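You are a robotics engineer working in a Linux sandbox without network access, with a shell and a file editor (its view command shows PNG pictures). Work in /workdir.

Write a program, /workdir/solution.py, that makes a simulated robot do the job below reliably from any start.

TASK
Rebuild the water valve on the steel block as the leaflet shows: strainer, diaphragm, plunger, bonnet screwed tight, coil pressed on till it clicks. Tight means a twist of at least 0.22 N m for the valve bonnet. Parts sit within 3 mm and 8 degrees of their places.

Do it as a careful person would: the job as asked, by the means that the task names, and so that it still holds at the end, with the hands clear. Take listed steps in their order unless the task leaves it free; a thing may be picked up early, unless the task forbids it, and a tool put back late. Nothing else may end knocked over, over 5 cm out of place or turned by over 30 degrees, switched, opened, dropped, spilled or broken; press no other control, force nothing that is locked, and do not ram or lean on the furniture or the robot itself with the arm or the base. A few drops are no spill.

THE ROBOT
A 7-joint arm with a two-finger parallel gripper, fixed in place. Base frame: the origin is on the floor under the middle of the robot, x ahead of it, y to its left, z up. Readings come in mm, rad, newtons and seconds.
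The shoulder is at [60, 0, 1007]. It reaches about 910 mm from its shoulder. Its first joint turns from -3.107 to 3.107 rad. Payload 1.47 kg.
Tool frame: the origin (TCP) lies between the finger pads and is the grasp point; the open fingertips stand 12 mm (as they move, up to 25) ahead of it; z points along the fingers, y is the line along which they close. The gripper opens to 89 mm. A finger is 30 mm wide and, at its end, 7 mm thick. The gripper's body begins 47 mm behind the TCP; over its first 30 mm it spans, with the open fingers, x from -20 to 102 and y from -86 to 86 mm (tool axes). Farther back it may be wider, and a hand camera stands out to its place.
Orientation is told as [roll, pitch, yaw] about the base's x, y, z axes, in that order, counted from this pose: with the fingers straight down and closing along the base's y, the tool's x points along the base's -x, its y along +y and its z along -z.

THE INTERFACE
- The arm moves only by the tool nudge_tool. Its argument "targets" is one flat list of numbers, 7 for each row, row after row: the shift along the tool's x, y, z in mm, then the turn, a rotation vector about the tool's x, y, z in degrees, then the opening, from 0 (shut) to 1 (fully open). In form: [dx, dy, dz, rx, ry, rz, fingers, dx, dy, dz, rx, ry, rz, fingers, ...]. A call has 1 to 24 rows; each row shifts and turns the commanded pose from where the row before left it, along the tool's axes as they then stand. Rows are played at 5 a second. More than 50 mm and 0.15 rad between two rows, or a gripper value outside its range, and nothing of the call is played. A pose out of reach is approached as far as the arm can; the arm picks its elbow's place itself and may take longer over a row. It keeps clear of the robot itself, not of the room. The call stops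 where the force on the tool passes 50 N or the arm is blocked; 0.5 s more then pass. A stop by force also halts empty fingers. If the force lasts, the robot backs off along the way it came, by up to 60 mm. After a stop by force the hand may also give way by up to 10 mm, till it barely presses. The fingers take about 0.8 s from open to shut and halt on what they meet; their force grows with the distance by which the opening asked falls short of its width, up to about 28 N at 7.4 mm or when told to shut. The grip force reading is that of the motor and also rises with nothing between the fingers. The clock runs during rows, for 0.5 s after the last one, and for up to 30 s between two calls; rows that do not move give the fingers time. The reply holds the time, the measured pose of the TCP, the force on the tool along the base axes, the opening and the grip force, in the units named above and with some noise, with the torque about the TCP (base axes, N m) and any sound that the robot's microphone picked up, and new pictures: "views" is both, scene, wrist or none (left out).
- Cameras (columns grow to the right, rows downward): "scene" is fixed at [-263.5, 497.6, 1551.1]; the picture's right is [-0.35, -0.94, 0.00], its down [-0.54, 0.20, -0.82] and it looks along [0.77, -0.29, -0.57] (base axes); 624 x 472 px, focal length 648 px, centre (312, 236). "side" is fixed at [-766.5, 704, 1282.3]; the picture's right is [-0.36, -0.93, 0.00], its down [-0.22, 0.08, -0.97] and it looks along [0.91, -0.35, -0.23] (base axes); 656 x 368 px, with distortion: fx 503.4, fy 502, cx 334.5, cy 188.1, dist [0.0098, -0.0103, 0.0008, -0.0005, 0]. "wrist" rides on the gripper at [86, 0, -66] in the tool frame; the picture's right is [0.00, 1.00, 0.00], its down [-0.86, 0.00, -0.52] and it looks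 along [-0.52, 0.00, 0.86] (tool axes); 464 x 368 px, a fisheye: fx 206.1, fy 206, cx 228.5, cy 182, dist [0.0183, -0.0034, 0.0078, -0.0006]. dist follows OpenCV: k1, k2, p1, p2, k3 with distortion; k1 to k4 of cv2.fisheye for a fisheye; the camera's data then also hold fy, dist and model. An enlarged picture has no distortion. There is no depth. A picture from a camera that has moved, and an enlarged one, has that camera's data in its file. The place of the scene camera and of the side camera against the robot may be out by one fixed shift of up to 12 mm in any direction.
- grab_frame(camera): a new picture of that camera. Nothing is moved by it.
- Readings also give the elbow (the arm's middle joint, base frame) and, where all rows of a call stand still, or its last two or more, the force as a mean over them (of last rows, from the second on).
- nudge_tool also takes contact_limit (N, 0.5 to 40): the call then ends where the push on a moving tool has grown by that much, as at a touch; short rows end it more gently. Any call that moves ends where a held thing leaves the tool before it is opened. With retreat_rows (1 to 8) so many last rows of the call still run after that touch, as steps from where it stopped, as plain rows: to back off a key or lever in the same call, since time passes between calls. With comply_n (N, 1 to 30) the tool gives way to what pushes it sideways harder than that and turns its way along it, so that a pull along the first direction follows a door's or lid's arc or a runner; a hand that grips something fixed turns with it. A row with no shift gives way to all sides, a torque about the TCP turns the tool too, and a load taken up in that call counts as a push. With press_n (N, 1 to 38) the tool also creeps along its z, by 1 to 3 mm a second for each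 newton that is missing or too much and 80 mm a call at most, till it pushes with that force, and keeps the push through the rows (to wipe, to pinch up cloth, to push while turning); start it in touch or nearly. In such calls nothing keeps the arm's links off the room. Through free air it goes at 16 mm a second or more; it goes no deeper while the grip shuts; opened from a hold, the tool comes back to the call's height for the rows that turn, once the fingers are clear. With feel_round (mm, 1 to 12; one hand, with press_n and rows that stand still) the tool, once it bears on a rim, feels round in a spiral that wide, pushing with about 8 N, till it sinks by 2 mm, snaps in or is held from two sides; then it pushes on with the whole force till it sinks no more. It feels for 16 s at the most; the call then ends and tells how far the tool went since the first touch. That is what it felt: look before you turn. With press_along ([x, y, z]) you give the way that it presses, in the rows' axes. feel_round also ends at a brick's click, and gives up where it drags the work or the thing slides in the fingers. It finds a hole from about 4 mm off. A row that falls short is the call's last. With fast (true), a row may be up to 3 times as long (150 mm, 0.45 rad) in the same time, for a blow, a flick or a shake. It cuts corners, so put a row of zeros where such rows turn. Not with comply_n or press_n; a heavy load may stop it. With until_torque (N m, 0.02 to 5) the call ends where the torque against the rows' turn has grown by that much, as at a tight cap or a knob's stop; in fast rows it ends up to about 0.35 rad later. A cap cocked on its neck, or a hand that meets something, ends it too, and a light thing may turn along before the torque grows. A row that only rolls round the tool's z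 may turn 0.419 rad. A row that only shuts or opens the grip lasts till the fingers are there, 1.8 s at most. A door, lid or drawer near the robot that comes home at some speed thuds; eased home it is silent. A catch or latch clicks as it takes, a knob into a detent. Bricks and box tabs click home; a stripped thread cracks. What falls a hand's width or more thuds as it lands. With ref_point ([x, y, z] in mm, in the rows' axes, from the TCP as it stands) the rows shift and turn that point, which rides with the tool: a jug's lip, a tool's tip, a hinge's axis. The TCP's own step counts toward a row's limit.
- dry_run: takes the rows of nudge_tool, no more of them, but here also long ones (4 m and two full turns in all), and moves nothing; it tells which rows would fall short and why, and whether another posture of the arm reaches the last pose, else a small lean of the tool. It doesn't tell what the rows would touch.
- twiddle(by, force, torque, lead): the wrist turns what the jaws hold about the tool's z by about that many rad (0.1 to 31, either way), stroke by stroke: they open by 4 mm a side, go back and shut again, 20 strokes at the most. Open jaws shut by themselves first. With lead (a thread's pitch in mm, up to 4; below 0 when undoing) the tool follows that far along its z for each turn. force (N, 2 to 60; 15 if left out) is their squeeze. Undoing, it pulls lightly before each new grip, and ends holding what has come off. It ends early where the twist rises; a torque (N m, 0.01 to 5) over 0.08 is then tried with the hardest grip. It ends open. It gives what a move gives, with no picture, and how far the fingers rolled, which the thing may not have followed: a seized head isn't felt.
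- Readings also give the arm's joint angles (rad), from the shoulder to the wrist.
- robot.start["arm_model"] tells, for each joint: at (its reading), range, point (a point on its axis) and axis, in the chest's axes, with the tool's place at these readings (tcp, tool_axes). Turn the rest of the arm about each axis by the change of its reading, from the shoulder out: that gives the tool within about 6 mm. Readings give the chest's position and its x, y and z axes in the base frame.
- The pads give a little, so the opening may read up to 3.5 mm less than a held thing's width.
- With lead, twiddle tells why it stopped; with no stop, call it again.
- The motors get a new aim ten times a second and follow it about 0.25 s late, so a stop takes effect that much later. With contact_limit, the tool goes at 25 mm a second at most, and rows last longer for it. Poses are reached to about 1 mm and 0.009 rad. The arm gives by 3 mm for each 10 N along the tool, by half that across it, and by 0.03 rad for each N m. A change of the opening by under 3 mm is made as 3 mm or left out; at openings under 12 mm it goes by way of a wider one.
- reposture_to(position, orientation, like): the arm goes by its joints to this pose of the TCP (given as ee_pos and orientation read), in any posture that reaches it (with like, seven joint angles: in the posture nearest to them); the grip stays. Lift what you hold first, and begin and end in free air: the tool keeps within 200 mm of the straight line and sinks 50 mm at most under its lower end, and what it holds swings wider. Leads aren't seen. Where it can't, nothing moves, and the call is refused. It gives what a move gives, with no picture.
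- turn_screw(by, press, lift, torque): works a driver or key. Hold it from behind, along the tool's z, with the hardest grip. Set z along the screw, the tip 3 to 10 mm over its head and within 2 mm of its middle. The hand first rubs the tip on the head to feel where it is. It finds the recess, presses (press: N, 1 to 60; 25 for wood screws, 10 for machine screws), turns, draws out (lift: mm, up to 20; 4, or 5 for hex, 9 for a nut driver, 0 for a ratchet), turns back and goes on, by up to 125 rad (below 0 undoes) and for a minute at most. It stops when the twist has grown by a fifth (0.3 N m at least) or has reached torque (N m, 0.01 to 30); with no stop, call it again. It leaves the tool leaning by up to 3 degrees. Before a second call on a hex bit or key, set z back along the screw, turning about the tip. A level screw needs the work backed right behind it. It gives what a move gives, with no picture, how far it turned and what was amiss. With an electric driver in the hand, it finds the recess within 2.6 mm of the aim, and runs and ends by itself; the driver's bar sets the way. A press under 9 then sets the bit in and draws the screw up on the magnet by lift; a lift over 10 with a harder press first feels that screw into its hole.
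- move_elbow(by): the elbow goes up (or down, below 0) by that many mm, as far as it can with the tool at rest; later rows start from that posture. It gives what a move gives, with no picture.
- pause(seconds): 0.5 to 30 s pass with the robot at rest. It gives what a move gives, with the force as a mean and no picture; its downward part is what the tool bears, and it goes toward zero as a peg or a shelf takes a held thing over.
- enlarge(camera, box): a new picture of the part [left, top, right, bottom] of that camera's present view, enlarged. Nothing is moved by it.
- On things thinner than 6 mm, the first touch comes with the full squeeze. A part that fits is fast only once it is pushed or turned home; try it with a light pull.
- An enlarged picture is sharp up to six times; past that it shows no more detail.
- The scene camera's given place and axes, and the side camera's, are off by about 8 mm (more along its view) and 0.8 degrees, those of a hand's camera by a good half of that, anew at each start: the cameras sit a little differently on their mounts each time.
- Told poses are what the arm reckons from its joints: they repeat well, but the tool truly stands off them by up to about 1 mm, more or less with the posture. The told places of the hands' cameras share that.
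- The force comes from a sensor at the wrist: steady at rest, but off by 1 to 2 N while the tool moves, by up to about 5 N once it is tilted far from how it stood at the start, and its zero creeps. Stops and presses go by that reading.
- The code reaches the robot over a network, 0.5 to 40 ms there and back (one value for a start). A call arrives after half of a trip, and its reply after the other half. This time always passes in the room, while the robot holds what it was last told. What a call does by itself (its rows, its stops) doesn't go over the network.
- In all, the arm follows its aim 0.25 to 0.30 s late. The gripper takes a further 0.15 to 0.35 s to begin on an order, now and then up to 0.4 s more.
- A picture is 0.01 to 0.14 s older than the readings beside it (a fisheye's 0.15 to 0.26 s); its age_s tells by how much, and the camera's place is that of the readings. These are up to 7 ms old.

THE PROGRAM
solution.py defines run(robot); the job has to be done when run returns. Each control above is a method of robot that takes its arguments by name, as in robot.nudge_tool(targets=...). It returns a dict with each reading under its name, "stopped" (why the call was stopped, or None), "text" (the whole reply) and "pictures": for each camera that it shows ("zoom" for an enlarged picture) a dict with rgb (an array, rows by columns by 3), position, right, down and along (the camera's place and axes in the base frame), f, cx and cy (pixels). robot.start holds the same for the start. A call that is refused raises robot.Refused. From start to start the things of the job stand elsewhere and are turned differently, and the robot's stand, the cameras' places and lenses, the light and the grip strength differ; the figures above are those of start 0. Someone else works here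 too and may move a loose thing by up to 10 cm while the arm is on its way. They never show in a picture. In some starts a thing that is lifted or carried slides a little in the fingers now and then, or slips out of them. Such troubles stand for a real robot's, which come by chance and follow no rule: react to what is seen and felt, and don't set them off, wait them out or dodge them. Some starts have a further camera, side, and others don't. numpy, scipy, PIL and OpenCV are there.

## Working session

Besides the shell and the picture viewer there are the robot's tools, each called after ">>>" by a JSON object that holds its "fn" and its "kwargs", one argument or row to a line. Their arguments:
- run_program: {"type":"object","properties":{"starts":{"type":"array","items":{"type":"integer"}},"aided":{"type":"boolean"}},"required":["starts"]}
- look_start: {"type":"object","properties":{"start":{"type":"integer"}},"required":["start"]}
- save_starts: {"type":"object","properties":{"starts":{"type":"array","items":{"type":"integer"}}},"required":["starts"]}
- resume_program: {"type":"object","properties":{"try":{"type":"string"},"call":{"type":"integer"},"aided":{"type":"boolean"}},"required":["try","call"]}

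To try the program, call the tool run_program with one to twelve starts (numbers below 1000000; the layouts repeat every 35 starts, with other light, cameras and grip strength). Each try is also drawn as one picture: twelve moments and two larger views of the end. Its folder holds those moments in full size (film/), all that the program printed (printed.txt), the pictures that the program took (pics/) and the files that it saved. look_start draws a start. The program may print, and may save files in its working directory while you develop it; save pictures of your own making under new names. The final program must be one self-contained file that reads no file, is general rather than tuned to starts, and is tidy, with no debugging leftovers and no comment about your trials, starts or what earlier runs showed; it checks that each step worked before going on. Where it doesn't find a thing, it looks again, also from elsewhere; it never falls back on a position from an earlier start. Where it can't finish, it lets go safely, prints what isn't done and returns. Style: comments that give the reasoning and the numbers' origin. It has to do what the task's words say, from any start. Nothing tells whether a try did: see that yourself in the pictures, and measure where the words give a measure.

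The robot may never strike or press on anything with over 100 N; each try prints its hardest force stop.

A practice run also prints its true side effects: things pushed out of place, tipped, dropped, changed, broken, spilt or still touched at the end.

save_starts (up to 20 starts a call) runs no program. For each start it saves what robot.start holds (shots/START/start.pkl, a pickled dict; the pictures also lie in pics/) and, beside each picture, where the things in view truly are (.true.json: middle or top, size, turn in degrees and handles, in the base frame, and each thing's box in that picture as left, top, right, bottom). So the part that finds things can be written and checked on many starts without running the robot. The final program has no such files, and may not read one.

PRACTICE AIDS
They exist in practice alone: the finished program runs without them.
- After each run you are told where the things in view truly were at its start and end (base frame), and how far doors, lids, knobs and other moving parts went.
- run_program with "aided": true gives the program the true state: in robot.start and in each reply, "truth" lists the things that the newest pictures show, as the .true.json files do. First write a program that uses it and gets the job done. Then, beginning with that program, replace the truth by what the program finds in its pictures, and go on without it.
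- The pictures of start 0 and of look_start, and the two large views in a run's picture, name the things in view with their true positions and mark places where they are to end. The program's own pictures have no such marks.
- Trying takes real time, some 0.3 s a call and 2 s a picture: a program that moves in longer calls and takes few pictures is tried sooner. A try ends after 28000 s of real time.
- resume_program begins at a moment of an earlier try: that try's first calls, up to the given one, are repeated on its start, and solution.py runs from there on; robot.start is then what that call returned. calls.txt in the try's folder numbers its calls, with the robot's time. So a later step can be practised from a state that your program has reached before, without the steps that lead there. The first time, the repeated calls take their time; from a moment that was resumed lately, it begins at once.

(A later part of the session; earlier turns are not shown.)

```bash
cd /workdir; sed -n 122,154p src/2_*.py; sed -n 1,40p src/3_*.py; cat src/4_*.py
```

```text
EMPTY = 1.2  # shut fingers with nothing between them read less than this
PAD_HALF = 15.0
CAMERA_AT = np.array([86.0, 0.0, -66.0])


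def fingertip(opening):
    """How far the tips stand ahead of the TCP: 55 mm links carry them, 12 mm open and 25 mm shut."""
    return np.sqrt(55 ** 2 - (opening / 2 - 8.9) ** 2) - 30


def finger_boxes(opening):
    """Each finger's pad, its backing, and the link that rises outward from it."""
    boxes, tip = [], fingertip(opening)
    for side in -1, 1:
        for half, inner, outer, front, back in ((PAD_HALF, 0, 7, 0, 40), (8, 7, 13.5, 9, 50),
                                                (14, 0, 22, 40, 75), (6, 20, 36, 48, 95), (6, 36, 51, 57, 100)):
            ys = side * (opening / 2 + inner), side * (opening / 2 + outer)
            boxes.append(Box((-half, half), ys, (tip - back, tip - front)))
    return boxes


# The gripper's body and flange, the box on its back, the camera and the camera's strut.
HAND_BOXES = [Box((-26, 26), (-52, 52), (-85, -47)), Box((-38, 38), (-53, 53), (-200, -85)),
              Box((-56, -30), (-17, 17), (-120, -83)), Box((74, 108), (-13, 13), (-99, -66)),
              Box((38, 76), (-7, 7), (-128, -90))]
HAND_SKIN = np.vstack([box.surface(22.0) for box in HAND_BOXES])


def hand_skin(opening):
    return np.vstack([HAND_SKIN] + [box.surface(7.0 if i % 5 < 2 else 14.0)
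                                    for i, box in enumerate(finger_boxes(opening))])


# ---------------------------------------------------------------- pictures

EDGE_BINS = 8


class View:
    """A picture with its camera.

    mend is the hand camera's mounting error, shared by all its views and filled in by the
    calibration; fingers are what stood in the way when the picture was taken.
    """

    def __init__(self, picture, mend=np.eye(4), fingers=None):
        self.rgb, self.mend, self.fingers = picture["rgb"], mend, [fingers] if fingers else []
        u, _, vt = np.linalg.svd(np.array([picture["right"], picture["down"], picture["along"]], float).T)
        self.told = pose_of(picture["position"], u @ vt)
        self.focal = np.array([picture["f"], picture.get("fy", picture["f"])])
        self.centre = np.array([picture["cx"], picture["cy"]]) - 0.5  # told from the pixel's corner
        self.fisheye = np.array(picture["dist"]) if picture.get("model") == "fisheye" else None
        self.size = np.array(self.rgb.shape[1::-1])
        smooth = cv2.GaussianBlur(self.rgb.astype(np.float32), (0, 0), 0.8)
        self.slopes = [cv2.Sobel(smooth, -1, dx, 1 - dx, scale=1 / 8) for dx in (1, 0)]
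        self.steepness = np.sqrt((self.slopes[0] ** 2 + self.slopes[1] ** 2).sum(2))
        self.grain = max(float(np.percentile(self.steepness, 35)), 0.6)  # most of a picture is blank

    @property
    def camera(self):
        return self.told @ self.mend

    @property
    def eye(self):
        return self.camera[:3, 3]

    def bend(self, angle):
        return 1 + np.polyval(np.r_[self.fisheye[::-1], 0], angle ** 2)

    def project(self, points, camera=None):
        seen = carry(inv(self.camera if camera is None else camera), points)
        if self.fisheye is None:
            return seen[..., :2] / np.maximum(seen[..., 2:], 1.0) * self.focal + self.centre
# ---------------------------------------------------------------- the arm

LINK_RADIUS = 65.0  # the links show up to 50 mm in the fixed cameras' pictures; the rest is margin


class Joints:
    """The arm's own model, to know beforehand where its joints and links would go."""

    def __init__(self, start):
        model = start["arm_model"]
        self.chest = pose_of(start["chest position"], np.array(start["chest axes"], float).T)
        self.at, self.limits = np.array(model["at"]), np.array(model["range"])
        self.points, self.axes = np.array(model["point"], float), unit(np.array(model["axis"], float))
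        self.tool = pose_of(model["tcp"], np.array(model["tool_axes"], float).T)
        self.shoulder = carry(self.chest, self.points[0])
        self.span = norm(self.points[3] - self.points[1]) + norm(self.points[5] - self.points[3])

    def forward(self, angles):
        pose, points, axes = self.chest, [], []
        for point, axis, change in zip(self.points, self.axes, angles - self.at):
            points.append(carry(pose, point))
            axes.append(pose[:3, :3] @ axis)
            step = turn(*axis * change)
            step[:3, 3] = point - step[:3, :3] @ point
            pose = pose @ step
        return pose @ self.tool, np.array(points), np.array(axes)

    @staticmethod
    def skeleton(tool, points, axes):
        """Points of the elbow, forearm and wrist such that every link stays within LINK_RADIUS of one.

        The forearm runs along joint 5's axis. It hangs on the elbow by a bracket that stands 110 mm out
        along joint 4's axis, and at its other end bends aside to reach round joint 6.
        """
        forearm = points[5] - np.outer(np.arange(0, 340, 55), axes[4])
        bracket = np.array([points[3], (points[3] + forearm[5]) / 2, forearm[5], forearm[4]])
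        bracket -= np.outer([60, 60, 60, 30], axes[3])
        bend = np.vstack([forearm[:2] + side * axes[5] for side in (-45, 45)])
        return np.vstack([points[2:4], bracket, forearm, bend, carry(tool, np.outer([-170, -225, -280], UP))])

    def solve(self, angles, goal):
        """The angles and the skeleton that give this pose with the least change, or None.

        Straight, the arm is neither exact nor stiff, so the last 3 mm of its span stay unused.
        """
        for _ in range(25):
            tool, points, axes = self.forward(angles)
            # A turn counts as the way that it makes at 250 mm, the hand's length.
            error = np.r_[goal[:3, 3] - tool[:3, 3], 250 * cv2.Rodrigues(goal[:3, :3] @ tool[:3, :3].T)[0][:, 0]]
            if norm(error) < 1:
                bent = norm(points[5] - points[1]) < self.span - 3
                return (angles, self.skeleton(tool, points, axes)) if bent else None
            slopes = np.c_[np.cross(axes, tool[:3, 3] - points), 250 * axes].T
            change = slopes.T @ np.linalg.solve(slopes @ slopes.T + 25 * np.eye(6), error)
            angles = angles + change * min(1, 0.5 / np.abs(change).max())
        return None

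    def allowed(self, angles, spare=0.0):
        """Clear of the joints' ends, and of a straight wrist, through which joints 5 and 7 would spin."""
        within = np.abs(angles - self.limits.mean(1)) < np.ptp(self.limits, axis=1) / 2 - 0.15 - spare
        return within.all() and angles[5] > 0.2 + spare


def split(pose):
    """A tool pose as its yaw and the tilt (a rotation vector in the base's axes) that follows the yaw."""
    z, w = Rotation.from_matrix(pose[:3, :3] @ FINGERS_DOWN).as_quat()[2:]
    yaw = 2 * np.arctan2(z, w)
    return yaw, rotvec(pose @ inv(tool_pose((0, 0, 0), yaw)))


def tool_pose(position, yaw, tilt=(0, 0, 0)):
    return shift(*position) @ turn(*tilt) @ turn(z=yaw) @ pose_of((0, 0, 0), FINGERS_DOWN)


def between(start, goal, step=35.0, swing=0.14, long_way=False):
    """Poses along the straight line to the goal, at most step mm and swing rad apart."""
    (yaw, tilt), (last_yaw, last_tilt) = split(start), split(goal)
    way, spin = goal[:3, 3] - start[:3, 3], wrap(last_yaw - yaw)
    spin -= 2 * np.pi * np.sign(spin) * long_way
    count = int(max(norm(way) / step, (abs(spin) + norm(last_tilt - tilt)) / swing)) + 1
    return [tool_pose(start[:3, 3] + t * way, yaw + t * spin, tilt + t * (last_tilt - tilt))
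            for t in np.arange(1, count + 1) / count]


class Arm:
    """The robot's controls in terms of poses."""

    def __init__(self, robot):
        self.robot, self.joints = robot, Joints(robot.start)
        self.mend, self.heard, self.dropped = np.eye(4), "", False
        self.read(robot.start)
        self.lens = View(robot.start["pictures"]["wrist"])
        self.mount = inv(self.tool) @ self.lens.told
        self.aim, self.opening = self.tool, min(self.width, FULL_OPENING)

    def read(self, reply):
        axes = Rotation.from_euler("xyz", reply["orientation"]).as_matrix() @ FINGERS_DOWN
        self.tool, self.angles = pose_of(reply["ee_pos"], axes), np.array(reply["joint angles"])
        self.width, self.torque = reply["width"], np.array(reply["ft_torque"])
        self.heard += str(reply.get("heard") or "")
        self.dropped |= "left the tool" in (reply["stopped"] or "")
        return reply["stopped"]

    def play(self, poses, **limits):
        """Goes through the poses. Returns why the arm stopped early, or None."""
        for first in range(0, len(poses), 24):
            rows = []
            for pose in poses[first:first + 24]:
                # The robot rounds each row's shift to 0.1 mm; what that leaves out goes into the next row.
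                step = inv(self.aim) @ pose
                shifts, turns = np.round(step[:3, 3], 1), np.round(rotvec(step) / DEG, 2)
                self.aim = self.aim @ nudged([*shifts, *turns * DEG])
                rows += [*shifts, *turns, self.opening / FULL_OPENING]
            stopped = self.read(self.robot.nudge_tool(targets=[float(x) for x in rows], **limits))
            if stopped:
                self.aim = self.tool
                return stopped
        return None

    def move(self, poses):
        """A move through free air that ends at rest, so that readings and pictures agree."""
        stopped = self.play(poses + poses[-1:] * 2)
        if stopped:
            raise Upset(f"the move was stopped ({stopped})")
        # Rows count from the robot's own aim. Beyond its usual error, that aim is not where ours is.
        gap = inv(self.aim) @ self.tool
        if norm(gap[:3, 3]) > 1.5 or norm(rotvec(gap)) > 0.012:
            self.aim = self.tool

    def feel(self, *goals, force, step=2.0):
        """Creeps through the goals till the push has grown by force. Returns whether it did."""
        poses = [pose for a, b in zip((self.aim, *goals), goals) for pose in between(a, b, step)]
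        stopped = self.play(poses, contact_limit=force)
        if stopped and "as much as was asked" not in stopped:
            raise Upset(f"the move was stopped ({stopped})")
        return bool(stopped)

    def raise_elbow(self):
        """Loops of the hand let the elbow drift sideways, and joints 1 and 3 towards their ends."""
        if abs(self.angles[2]) > 0.45 and abs(self.angles[1]) > 0.25:
            with suppress(self.robot.Refused):
                self.read(self.robot.move_elbow(by=250))
            self.move([self.aim])

    def back_off(self, distance):
        """Draws the hand back along the fingers, as far of the distance as the arm reaches."""
        poses = between(self.aim, self.aim @ shift(z=-distance), 6)
        self.move([self.aim] + [pose for pose in poses if self.joints.solve(self.angles, pose)])

    def corrected(self, goal):
        """The aim that brings the tool, as it now stands off its aim, to the goal."""
        return shift(*self.aim[:3, 3] - self.tool[:3, 3]) @ goal

    def got_to(self, poses):
        """Which pose of a turn the tool has come to."""
        return np.argmin([norm(rotvec(inv(pose) @ self.tool)) for pose in poses])

    def set_opening(self, opening):
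        self.opening = float(np.clip(opening, 0, FULL_OPENING))
        self.play([self.aim])

    def view(self, picture):
        return View(picture, self.mend, Thing("fingers", finger_boxes(self.width) + HAND_BOXES[:1], pose=self.tool))

    def look(self):
        return self.view(self.robot.grab_frame(camera="wrist")["pictures"]["wrist"])

    def zoom(self, point, radius):
        """An enlarged picture of what lies within radius of the point."""
        camera = self.tool @ self.mount @ self.mend
        middle = self.lens.project(np.asarray(point), camera)
        half = np.clip(self.lens.focal[0] * radius / norm(point - camera[:3, 3]), 24, 125)
        middle = np.clip(middle, half, self.lens.size - half)
        box = [int(x) for x in (*middle - half, *middle + half)]
        return self.view(self.robot.enlarge(camera="wrist", box=box)["pictures"]["zoom"])
```

```bash
cd /workdir; cat src/5_*.py
```

```text
# ---------------------------------------------------------------- the bench

OVERVIEW = 335.0  # TCP over the table at which the fingertips clear a standing A3 leaflet
SURE = 0.55  # share of its edges that must show for a thing to count as found: chance gives up to a third
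SEEN = 0.42  # the share for a thing that is partly hidden, or whose shiny walls drown its edges


def asides(lean):
    """The ways in which a hand may lean: away from the robot, or 1 rad to either side of that."""
    return (0, 1, -1) if lean else (0,)


class Bench:
    """What stands where, how it is found, and how the hand gets about without touching it."""

    def __init__(self, robot):
        self.robot, self.arm = robot, Arm(robot)
        self.body, self.board, self.parts = valve_body(), parts_board(), valve_parts()
        self.table = self.leaflet = self.clutter = self.lost_at = None
        self.fitted = self.body.riders  # the parts that sit in the valve
        self.valve_lost = False
        # The part in the fingers, and its pose in the tool's frame: now, and when it was gripped or last slid.
        self.held = self.in_hand = self.as_gripped = self.held_width = self.taken_from = None

    # Getting about

    def things(self, *but):
        everything = [self.body, self.board, self.leaflet, *self.parts]
        return [thing for thing in everything if thing and thing.pose is not None and thing not in but]

    def screens(self, *but):
        """The things that may hide another's edges, and whose places are known well enough to say where."""
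        return self.things(self.board, self.leaflet, *but)

    def distance(self, points, *but):
        """From each point to the nearest thing; what is held does not count."""
        gaps = [points[..., 2] - self.table] + [thing.distance(points) for thing in self.things(self.held, *but)]
        if self.clutter is not None:
            gaps.append(self.clutter.query(points, distance_upper_bound=150)[0] - 25)
        return np.min(gaps, axis=0)

    def clearance(self, poses, opening, *but, load=np.zeros((0, 3))):
        """The hand's least distance from everything at each pose, with a load given in the tool's frame."""
        skin = np.vstack([hand_skin(opening), load])
        return self.distance(np.array([carry(pose, skin) for pose in poses]), *but).min(1)

    def links_clear(self, skeleton):
        return self.distance(skeleton).min() > LINK_RADIUS

    def reachable(self, pose, planned=False):
        """Whether the arm can hold a pose, whichever way the wrist rolls there.

        By the time a planned pose is needed the elbow will have moved, so it must leave some to spare.
        """
        further = shift(*5 * planned * unit(pose[:3, 3] - self.arm.joints.shoulder))
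        solved = self.arm.joints.solve(self.arm.angles, further @ pose)
        if solved is None or not self.links_clear(solved[1]):
            return False
        return self.arm.joints.allowed(np.r_[solved[0][:6], wrap(solved[0][6])], 0.4 * planned)

    def drawn_in(self, pose):
        """The pose, brought nearer to the robot as far as it must be to be reached."""
        inward = unit((self.arm.joints.shoulder - pose[:3, 3]) * (1, 1, 0))
        for mm in range(0, 200, 15):
            if self.arm.joints.solve(self.arm.angles, shift(*inward * mm) @ pose):
                return shift(*inward * (mm + 10 * (mm > 0))) @ pose
        return pose

    def passable(self, poses):
        angles, joints = self.arm.angles, self.arm.joints
        free = False  # the arm may start close to a joint's end, but must not go back there
        for pose in poses:
            solved = joints.solve(angles, pose)
            if solved is None or not self.links_clear(solved[1]) or free and not joints.allowed(solved[0]):
                return False
            angles, free = solved[0], joints.allowed(solved[0])
        return free

    def load(self):
        return carry(self.in_hand, self.held.skin) if self.held else np.zeros((0, 3))

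    def headroom(self, pose):
        """How far the hand and its load are above the tallest of the things that may be pushed into their way."""
        tops = [self.table + part.height + BOARD_FLOOR for part in self.parts if part is not self.held]
        tops += [carry(part.pose, part.skin)[:, 2].max() for part in self.fitted]
        return carry(pose, np.vstack([hand_skin(self.arm.width), self.load()]))[:, 2].min() - max(tops)

    def route(self, goal, opening):
        """The legs of the lowest clear way to the goal (up, across, down), or None. Low, as a part may drop."""
        start, load = self.arm.aim, self.load()
        here, there = self.clearance([start, goal], opening, load=load)
        if there < 2 or not self.reachable(goal):
            return None
        margin, rooms = min(15, here - 1, there - 1), (self.headroom(start), self.headroom(goal))
        levels = [5, 20, max(*rooms, 35), 70, 130, OVERVIEW - 95]
        if norm((goal - start)[:2, 3]) < 20 and norm(rotvec(inv(start) @ goal)) < 0.4:
            levels.insert(0, min(rooms))  # a small correction needs no climb
        for level in levels:
            raised = [self.drawn_in(shift(z=level - room) @ pose) if level > room + 0.5 else pose
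                      for pose, room in zip((start, goal), rooms)]
            stops = [start, *raised, goal]
            for long_way in False, True:
                legs = [between(stops[i], stops[i + 1], long_way=long_way and i == 1) for i in range(3)]
                fine = [between(stops[i], stops[i + 1], 12, 0.1, long_way and i == 1) for i in range(3)]
                if self.passable(sum(legs, [])):
                    if self.clearance(sum(fine, []), opening, load=load).min() > margin:
                        return legs
                    break
        return None

    def travel(self, goal):
        """Goes to the goal. Returns False, unmoved, if there is no clear way."""
        arm, legs = self.arm, self.route(goal, self.arm.width)
        if legs is None:
            return False
        for leg in legs:
            step = inv(arm.aim) @ leg[-1]
            # Going down among things, it feels its way. A big turn would upset the force's reading.
            if self.headroom(leg[-1]) < min(30, self.headroom(arm.aim) - 1) and norm(rotvec(step)) < 0.4:
                if arm.feel(*leg, force=8, step=5):
                    raise Upset("the hand met something on its way down")
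                arm.move(leg[-1:])
            elif norm(step[:3, 3]) > 0.1 or norm(rotvec(step)) > 0.001:
                arm.move(leg)
        if self.headroom(goal) > 0 and not self.held:
            arm.raise_elbow()
        return True

    def viewpoint(self, point, distance, roll, lean=0.0, aside=0.0):
        """A tool pose that shows the point clear of the fingers.

        roll is about the last joint's angle. The tool leans so as to point away from the robot,
        which gains reach, or aside of that way.
        """
        outward = heading(point - self.arm.joints.shoulder)
        tilt = carry(turn(z=outward + aside), np.array([0, -lean, 0]))
        pose = tool_pose((0, 0, 0), outward - np.pi - roll, tilt)
        # The picture is free from 20 degrees behind the tool's z to the fingers at 40: aim at the middle.
        seen = CAMERA_AT + distance * np.array([-np.sin(10 * DEG), 0, np.cos(10 * DEG)])
        return self.drawn_in(shift(*point - carry(pose, seen)) @ pose)

    def visit(self, viewpoints):
        """Goes to the first of the poses that has a clear way to it and, being only for a look, room to spare."""
        return any(self.clearance([pose], self.arm.width)[0] > 15 and self.travel(pose) for pose in viewpoints)

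    def go_look(self, point, distance, roll, lean=0.0):
        """Returns False, unmoved, if there is no clear way to such a viewpoint."""
        return self.visit(self.viewpoint(point, distance, roll, lean, aside) for aside in asides(lean))

    def rolls(self):
        """Rolls of the wrist to look with: the present one first, then ever more different ones."""
        now = np.clip(self.arm.angles[6], -2.5, 2.5)
        return [now] + sorted(np.linspace(-2.4, 2.4, 5), key=lambda roll: abs(abs(roll - now) - 1.8))

    # Finding the board, the block and the leaflet

    def locate_board(self):
        """From the start's pictures, else from a sweep of the hand round the robot."""
        arm, pictures = self.arm, self.robot.start["pictures"]
        views = [View(pictures[name]) for name in ("wrist", "scene", "side") if name in pictures]
        shoulder = arm.joints.shoulder
        first = heading(arm.tool[:3, 3] - shoulder)
        height = max(arm.tool[2, 3], shoulder[2]) + 90
        for swing in 0, 0.5, 1.0, 0.4, -0.2, -0.7, -1.2, None:
            for view in views:
                self.board.pose = find_board(view)
                if self.board.pose is not None and norm(self.board.pose[:3, 3] - shoulder) < 1000:
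                    self.table = self.board.pose[2, 3]
                    return
            if swing is not None:
                arm.move(between(arm.aim, shift(z=height - arm.aim[2, 3]) @ arm.aim))
                place = np.r_[carry(turn(z=first + swing), np.array([420, 0, 0]))[:2] + shoulder[:2], height]
                roll = np.clip(arm.angles[6], -1.8, 1.8)
                arm.move(between(arm.aim, tool_pose(place, first + swing - np.pi - roll)))
                views = [arm.look(), View(self.robot.grab_frame(camera="scene")["pictures"]["scene"])]
        raise GiveUp("the parts board is nowhere to be seen")

    def overview(self, point):
        """Two stereo pairs, facing opposite ways, from high over the point."""
        arm, pairs = self.arm, []
        rise = self.table + OVERVIEW - arm.aim[2, 3]
        if rise > 0 and self.leaflet is None:
            arm.move(between(arm.aim, self.drawn_in(shift(z=rise) @ arm.aim)))
        for roll in sorted((-np.pi / 2, np.pi / 2), key=lambda r: abs(r - arm.angles[6])):
            pose = self.viewpoint(np.r_[point[:2], self.table], 400, roll)
            if self.travel(self.drawn_in(shift(z=self.table + OVERVIEW - pose[2, 3]) @ pose)):
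                first = arm.look()
                inward = unit((arm.joints.shoulder - arm.aim[:3, 3]) * (1, 1, 0))
                arm.move(between(arm.aim, shift(*35 * inward) @ arm.aim))
                pairs.append((first, arm.look()))
        return pairs

    def map_obstacles(self, pairs):
        """Whatever stands taller than the valve's own things is to be kept clear of."""
        points = np.vstack([np.zeros((0, 3))] + [stereo_points(*pair) for pair in pairs])
        points = points[(points[:, 2] > self.table + 20) & (points[:, 2] < self.table + OVERVIEW - 60)]
        for thing in self.body, self.board:
            if thing.pose is not None:
                aside = norm((points - thing.pose[:3, 3])[:, :2], axis=1)
                points = points[(thing.distance(points) > 25) & (aside > 90)]
        self.leaflet = leaning_sheet(points, self.table, self.board.pose[:3, 3])
        points = points[points[:, 2] > self.table + 75]
        if self.leaflet:
            points = points[self.leaflet.distance(points) > 15]
        if len(points):  # a lone point is a mismatch
            points = points[cKDTree(points).query_ball_point(points, 25, return_length=True) > 4]
        self.clutter = cKDTree(points) if len(points) else None

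    def lookouts(self, point):
        """Overviews from over the point, and then from further round it."""
        for offset in (0, 0), (0, 200), (150, 0), (0, -200), (-150, 0):
            yield self.overview(point[:2] + offset)

    def find_body(self, views):
        """Searches the table for the steel block and checks the best finds from above. Returns its pose or None."""
        stances, found = [turn(z=yaw) for yaw in circle(48)[:24]], []
        for view in views:
            cells = np.r_[view.eye[:2], self.table] + grid(490, 140)
            cells = cells[view.inside(view.project(cells), 20)]
            cells = cells[norm(cells - self.arm.joints.shoulder, axis=1) < 950]
            for _, guess in search(view, self.body, stances, cells, 70, 7)[:3]:
                for flip in 0, np.pi:  # the block alone looks the same both ways round
                    found.append(fit([view], self.body, guess @ turn(z=flip), [8, 8, 12, .01, .01, .08], 8))
        for guess, _ in sorted(found, key=lambda entry: -entry[1])[:4]:
            height = self.arm.tool[2, 3] + 66 - guess[2, 3]
            if self.go_look(guess[:3, 3], height, self.rolls()[0]):
                view = self.arm.zoom(guess[:3, 3], 130)
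                pose, share = max((self.refit_body(view, guess @ turn(z=flip)) for flip in (0, np.pi)),
                                  key=lambda entry: entry[1])
                if share > SURE:
                    return shift(*pose[:3, 3]) @ turn(z=heading(pose[:3, 0]))
        return None

    def refit_body(self, view, guess):
        """The body's pose in one view, from a guess that may be some 20 mm and 8 degrees out."""
        stances = [pose_of((0, 0, dz), guess[:3, :3]) @ turn(z=0.04 * k) for dz in (-12, 0, 12) for k in range(-3, 4)]
        others = self.screens(self.body)
        for _, guess in search(view, self.body, stances, [guess[:3, 3]], 27, 3, others):
            return fit([view], self.body, guess, [8, 8, 8, .012, .012, .05], 4, others)
        return guess, 0.0

    def calibrate(self):
        """Finds how the camera really sits on the hand: the block must be in one place from all sides.

        Rolling the wrist shows the camera's place across the tool, leaning it the place along it.
        """
        arm, body, matches = self.arm, self.body, []
        middle = carry(body.pose, np.array([-10, 0, 40]))
        side = np.sign(arm.angles[6]) or 1
        for roll, lean, distance in ((2.3, 0, 210), (1.5, 28, 170), (0.5, 0, 160), (-0.5, 28, 170),
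                                     (-1.4, 14, 200), (-2.3, 0, 165)):
            if self.go_look(middle, distance, side * roll, lean * DEG):
                view = arm.zoom(middle, 80)
                pose, share = self.refit_body(view, body.pose)
                if share < SEEN:
                    raise Upset("the valve is not where it was")
                matches.append(Match(view, body, pose, 1.5))
        if len(matches) < 4:
            raise Upset("there are too few clear views of the valve")

        def misses(values):
            return [match.misses(body.pose @ nudged(values[:6]), nudged(values[6:])) for match in matches]

        # The block lies flat on the table; the mount is good to some 8 mm and half a degree.
        doubt, values = np.array([20, 20, 20, 1e-4, 1e-4, .05, 8, 8, 8, .015, .015, .015]), np.zeros(12)
        for noise in 40, 10, 3, 2:
            values = adjust(lambda v: np.concatenate(misses(v)), doubt, values, noise)
        # The arm's own error leaves up to 1 mm between the views; twice that means that the block was moved.
        if any(np.percentile(np.abs(px), 75) > 2 * m.view.scale(middle) for px, m in zip(misses(values), matches)):
            raise Upset("the views of the valve do not agree")
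        body.pose = body.pose @ nudged(values[:6])
        arm.mend[:] = arm.mend @ nudged(values[6:])
        self.table = self.board.pose[2, 3] = body.pose[2, 3]

    def get_bearings(self):
        self.arm.set_opening(FULL_OPENING)
        self.arm.raise_elbow()
        if self.board.pose is None:
            self.locate_board()
        pairs, self.body.pose = [], None
        for fresh in self.lookouts(self.board.pose[:3, 3]):
            pairs += fresh
            for first, _ in fresh:  # seen from straight above, the board tells the table's height better
                pose = find_board(first)
                if pose is not None and norm(pose[:2, 3] - self.board.pose[:2, 3]) < 150:
                    self.board.pose, self.table = pose, pose[2, 3]
            self.map_obstacles(pairs)
            self.body.pose = self.find_body([first for first, _ in fresh])
            if self.body.pose is not None:
                self.calibrate()
                return self.map_obstacles(pairs)
        raise GiveUp("the valve on its steel block is nowhere to be seen")
```

```bash
cd /workdir; cat src/6_*.py
```

```text
# ---------------------------------------------------------------- finding the parts

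SEAT_DOUBT = [2, 2, 2, .06, .06, .1]  # how far a part that was put in may be off its seat, along and round x, y, z


def level_frame(pose):
    """The frame of a lying part: z along its axis, y level, x downward."""
    y = unit(np.cross(UP, pose[:3, 2]))
    return pose_of(pose[:3, 3], np.c_[np.cross(y, pose[:3, 2]), y, pose[:3, 2]])


def is_lying(pose):
    return abs(pose[2, 2]) < 0.8


class Finder(Bench):
    """Finds and measures the parts: loose, in the fingers, and in the valve."""

    def loose(self):
        return [part for part in self.parts if part not in self.fitted and part is not self.held]

    def ground(self, point):
        """The height of what lies under a point: the board's floor, the valve's foot, the block or the table."""
        for thing, slab in (self.board, 0), (self.body, 1), (self.body, 0):
            box, (x, y, _) = thing.solids[slab], carry(inv(thing.pose), point)
            if box.low[0] < x < box.high[0] and box.low[1] < y < box.high[1]:
                return self.table + box.high[2]
        return self.table

    def fit_resting(self, view, part, guess, reach):
        """Fits a part that keeps its stance and its height: that fixes its distance from one camera."""
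        others = self.screens(part, self.body)
        if is_lying(guess):
            return fit([view], part, guess, [.5, 3, 3, .15, .04, .3], reach, others, level_frame(guess))
        return fit([view], part, guess, [3, 3, .3, .015, .015, .1], reach, others)

    def turn_key(self, view, part, pose, others):
        """The pose turned about the part's axis to where its tab or terminal, faint as it is, shows best."""
        turned = [pose @ spin for spin in part.spins(2)]
        return max(turned, key=lambda guess: evidence(view, part.key, guess, others, miss=0.5))

    def close_up(self, part, pose):
        return self.arm.zoom(part.middle(pose), part.size + 16)

    def measure(self, part, guess, view=None):
        """A close look at a loose part within 8 mm of the guess. Returns its pose and share."""
        view, middle = view or self.close_up(part, guess), part.middle(guess)
        others = self.screens(part, self.body)
        yaws = (-.2, -.1, 0, .1, .2) if is_lying(guess) else (0,)
        stances = [turn(z=yaw) @ shift(*-middle) @ guess @ spin for yaw in yaws for spin in part.spins(20)]
        tries = [self.fit_resting(view, part, pose, 1.5)
                 for _, pose in [(0, guess)] + search(view, part, stances, [middle], 8, 1, others)]
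        pose, share = max(tries, key=lambda entry: entry[1])
        if part.repeat:
            tries = [self.fit_resting(view, part, self.turn_key(view, part, way, others), 1.0)
                     for way in part.ways_up(pose)]
            pose, share = max(tries, key=lambda entry: evidence(view, part, entry[0], others, miss=1))
        if share < SURE:  # a part that fell may be propped on something
            propped, better = fit([view], part, pose, [2, 2, 2, .15, .15, .15], 2.5, others, shift(*middle))
            pose, share = (propped, better) if better > SURE + 0.05 else (pose, share)
        return pose, share

    def check_stance(self, part, views, poses):
        """Height and lean were taken for granted in each view's pose. Two views together tell them."""
        middle = crossing([view.eye for view in views], [part.middle(pose) for pose in poses])
        guess = shift(*middle - part.middle(poses[-1])) @ poses[-1]
        others = self.screens(part, self.body)
        pose, share = fit(views, part, guess, [2, 2, 2, .1, .1, .1], 1.5, others, shift(*middle))
        # The two views are good to about 0.7 mm and 1.5 degrees; it takes three times that to count.
        rise, lean = part.middle(pose)[2] - part.middle(poses[-1])[2], norm(pose[:3, 2] - poses[-1][:3, 2])
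        if share > SEEN and (abs(rise) > 2.1 or lean > 4.5 * DEG):
            part.pose = pose
            raise Upset(f"the {part.name} does not rest as it seemed to")

    def cells_for(self, part, view, centre):
        """The squares of ground, 35 mm wide, on which the view may show the part."""
        cells = np.r_[centre[:2], self.table] + grid(175, 35)
        cells = cells[view.inside(view.project(cells)) & (norm(cells - self.arm.joints.shoulder, axis=1) < 900)]
        if part.colour:
            side = int(45 * view.scale(centre))
            amount = cv2.boxFilter(view.colour(part.colour).astype(np.float32), -1, (side, side))
            u, v = np.clip(view.project(cells + 15 * UP), 0, view.size - 1).astype(int).T
            cells = cells[amount[v, u] > 0.005]
        return [np.r_[cell[:2], height] for cell in cells
                for height in {self.ground(cell + corner) for corner in grid(35, 35)}]

    def leads(self, part, tip, view, cells, wide):
        """Where a view may show the part in one stance, each as (worth, pose)."""
        others, wood = self.screens(part), wide.colour("wood")
        step = 2.5 if part.size < 25 else 3.5
        for score, pose in search(view, part, part.stances(tip), cells, 17.5, step, others)[:12]:
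            skin = carry(pose, part.skin)
            grounded = abs(skin[:, 2].min() - self.ground(part.middle(pose))) < 2
            u, v = np.clip(wide.project(skin), 0, wide.size - 1).astype(int).T
            wooden = wood[v, u].mean() > 0.6  # the board's empty socket has rings like the plunger's
            if grounded and not wooden and all(other.distance(skin).min() > -3 for other in others):
                pose, share = self.fit_resting(view, part, pose, 2.5)
                yield score + share - part.doubt_at(pose), pose

    def hunt(self, part, wide, centre, tiled=False):
        """Searches a wide view for a part in every stance, and checks the best leads close up.

        Tiled, it searches up to nine enlarged pieces of that view, which is slower but shows three times as much.
        """
        cells = np.reshape(self.cells_for(part, wide, centre), (-1, 3))
        tiles = np.round((cells - centre)[:, :2] / 140) * tiled
        groups = [cells[(tiles == tile).all(1)] for tile in np.unique(tiles, axis=0)]
        views = [self.arm.zoom(group.mean(0), 70 + part.size) if tiled else wide for group in groups]
        best, most = None, SEEN
        for tip in (0, *part.tips):
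            leads = [lead for view, group in zip(views, groups) for lead in self.leads(part, tip, view, group, wide)]
            checked = []
            for worth, pose in sorted(leads, key=lambda entry: -entry[0]):
                if worth > 0.6 and len(checked) < 3 and all(norm(pose[:3, 3] - place) > 6 for place in checked):
                    checked.append(pose[:3, 3])
                    pose, share = self.measure(part, pose)
                    if share - part.doubt_at(pose) > most:
                        best, most = pose, share - part.doubt_at(pose)
                    if most > 0.65:  # no chance match of edges is that good
                        return best
        return best

    def review(self, view, centre):
        """Checks every loose part that is in plain view, and hunts for the missing ones."""
        for part in self.loose():
            if part.pose is not None and view.inside(view.project(part.middle()), 20):
                shown = view.traced(part, part.pose, self.screens(part))[0]
                if len(shown) > 0.6 * len(part.outline(part.pose, view.eye)):
                    pose, share = self.fit_resting(view, part, part.pose, 1.5)
                    if share < SURE:
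                        pose, share = self.measure(part, part.pose)
                    part.pose = pose if share > SEEN else None
        # The plunger's rings would match the bigger parts too, so those are ruled out first.
        for part in sorted(self.loose(), key=lambda part: (not part.colour, -part.size)):
            if part.pose is None:
                part.pose = self.hunt(part, view, centre)

    def track_board(self, view):
        """The outline gives its place, the socket which way round it lies. If that is hidden, as it was."""
        def worth(pose):
            share = fit([view], self.board, pose, [3, 3, .1, 0, 0, 0], 3, self.screens())[1]
            return share + 0.1 * pose[:3, 0] @ self.board.pose[:3, 0]

        board = find_board(view, self.table)
        if board is not None:
            self.board.pose = max(board, board @ turn(z=np.pi), key=worth)

    def survey(self, part):
        """Looks from more and more places till the part is found."""
        board, body = self.board.pose[:3, 3], self.body.pose[:3, 3]
        last = board if part.pose is None and self.lost_at is None else self.lost_at
        last = np.r_[(part.middle() if part.pose is not None else last)[:2], self.table]
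        first = board if norm(last - board) < 130 else last
        wider = [(board + body) / 2 + carry(turn(z=angle), np.array([240, 0, 0])) for angle in circle(6)]
        for count, centre in enumerate([first, first, board, body, (board + body) / 2, *wider]):
            if any(self.go_look(centre, 280, roll) for roll in self.rolls()[count % 2:]):
                view = self.arm.zoom(centre, 185)
                self.track_board(view)
                self.review(view, centre)
                if part.pose is None:
                    part.pose = self.hunt(part, view, centre, tiled=True)
            if part.pose is not None and (count or all(other.pose is not None for other in self.loose())):
                return
        raise Upset(f"the {part.name} is nowhere to be seen")

    def track_body(self, radius=80):
        """Measures the valve afresh in this posture of the arm, whose own small errors then cancel."""
        view, others = self.arm.zoom(self.body.pose[:3, 3] + 30 * UP, radius), self.screens(self.body)
        pose, share = fit([view], self.body, self.body.pose, [1.5, 1.5, .3, 0, 0, .01], 2.5, others)
        if share < SURE:
            moved, better = self.refit_body(view, self.body.pose)
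            if better > share + 0.1:
                # Sliding it along the line of sight onto the table takes out what one view cannot tell.
                ray = moved[:3, 3] - view.eye
                moved = shift(*ray * (self.table - moved[2, 3]) / ray[2]) @ moved
                pose, share = fit([view], self.body, moved, [1.5, 1.5, .3, .005, .005, .01], 2.5, others)
        if share < SEEN:
            self.valve_lost = True
            raise Upset("the valve is not where it was")
        self.move_body(pose)

    def refind_body(self):
        for fresh in self.lookouts(self.body.pose[:3, 3]):
            pose = self.find_body([first for first, _ in fresh])
            if pose is not None:
                self.valve_lost = False
                self.move_body(pose)
                return self.track_body(130)
        raise GiveUp("the valve on its steel block is nowhere to be seen")

    def move_body(self, pose):
        """The block stays flat on the table, and what is fitted goes with it."""
        pose = shift(*pose[:2, 3], self.table) @ turn(z=heading(pose[:3, 0]))
        for part in self.fitted:
            part.pose = pose @ inv(self.body.pose) @ part.pose
        self.body.pose = pose

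    def holding(self):
        """Whether the grip is still the one that was taken; a soft part creeps by a few tenths."""
        return not self.arm.dropped and abs(self.arm.width - self.held_width) < 2

    def see_in_hand(self):
        """Measures how the held part sits between the pads.

        One camera tells little along its line of sight. So the part is taken to be as it was gripped,
        unless its picture has clearly changed as it would by sliding down the pads and swinging about y.
        """
        arm, part = self.arm, self.held
        guess = arm.tool @ self.as_gripped
        view = self.close_up(part, guess)
        across = unit(np.cross(arm.tool[:3, 1], -UP))
        down = np.cross(across, arm.tool[:3, 1])
        pads = pose_of(carry(arm.tool, (fingertip(arm.width) - 8) * UP), np.c_[across, arm.tool[:3, 1], down])
        others, spin = self.screens(part, self.body), 0.05 if part.repeat > np.pi else 0.01
        pose, share = fit([view], part, guess, [.6, 1, .3, .008, .012, spin], 1.5, others, pads)
        plane = np.array([0.15 * across, down, pads[:3, 1]])  # 2 mm up to 18 mm down, and 1.5 mm across
        for swings, doubt in ([0], .012), (range(-28, 29, 4), .05):  # the simpler change first
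            stances = [turn(*pads[:3, 1] * swing * DEG) @ shift(*-pads[:3, 3]) @ guess for swing in swings]
            for _, slid in search(view, part, stances, [pads[:3, 3] + 8 * down], 10.5, 1, others, plane):
                slid, better = fit([view], part, slid, [.4, 1, 2, .008, doubt, spin], 1.5, others, pads)
                change = view.project(carry(slid, part.skin)) - view.project(carry(pose, part.skin))
                if better > share + 0.08 and norm(change, axis=1).mean() > view.scale(pads[:3, 3]):
                    pose, share, self.as_gripped = slid, better, inv(arm.tool) @ slid
        if share < 0.3 or not self.holding():
            raise Upset(f"the {part.name} is not as it was in the fingers")
        part.pose, self.in_hand = pose, inv(arm.tool) @ pose

    def fit_seated(self, views, part, home):
        """The pose and share of a part that is at home, or up to 8 mm above it, or turned, or upside down."""
        others = self.screens(part)
        tries = [fit(views, part, shift(z=rise) @ home, SEAT_DOUBT, 2.5, others) for rise in (0, 3, 7)]
        pose, share = max(tries, key=lambda entry: entry[1])
        if part.repeat:
            # It was the right way up when it was taken, so the other way must fit clearly better to count.
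            for way, lead in zip(part.ways_up(pose), (0, 0.08)):
                turned, better = fit(views, part, self.turn_key(views[0], part, way, others), SEAT_DOUBT, 2.5, others)
                pose, share = (turned, better) if better > share + lead else (pose, share)
        return pose, share

    def seated(self, part, seat, turn_limit):
        """Whether the part is at this pose in the body's frame, judged from two sides.

        If it is found near there, its pose is kept either way.
        """
        arm, views = self.arm, []
        part.pose = self.body.pose @ seat
        middle = part.middle()
        # One view from above and a slanting one. It takes some 28 degrees between them to tell the height.
        for distance, lean in (170, 0), (150, 30 * DEG):
            poses = [self.viewpoint(middle, distance, roll, lean, aside)
                     for roll, aside in product(self.rolls(), asides(lean))]
            for view in views:
                poses.sort(key=lambda pose: max(unit(carry(pose, CAMERA_AT) - middle) @ unit(view.eye - middle),
                                                np.cos(28 * DEG)))
            if not self.visit(poses):
                raise Upset(f"there is no clear view of the {part.name}")
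            before = self.body.pose
            self.track_body(95)
            for view in views:  # the earlier view keeps its place against the valve
                view.told = self.body.pose @ inv(before) @ view.told
            views.append(arm.zoom(part.middle(self.body.pose @ seat), part.size + 12))
        home = self.body.pose @ seat
        pose, share = self.fit_seated(views, part, home)
        part.pose, self.lost_at = pose if share > SEEN else None, home[:3, 3]
        off = inv(home) @ pose
        x, y, z = part.middle(off) - part.middle(np.eye(4))
        turned = part.repeat and abs(wrap(heading(off[:3, 0]), part.repeat)) > turn_limit
        # Two thirds of the task's 3 mm and 8 degrees; the rest is left for the error of measuring.
        return share > SEEN and np.hypot(x, y) < 2 and -3 < z < 2 and tilt_of(off) < 5.3 * DEG and not turned
```

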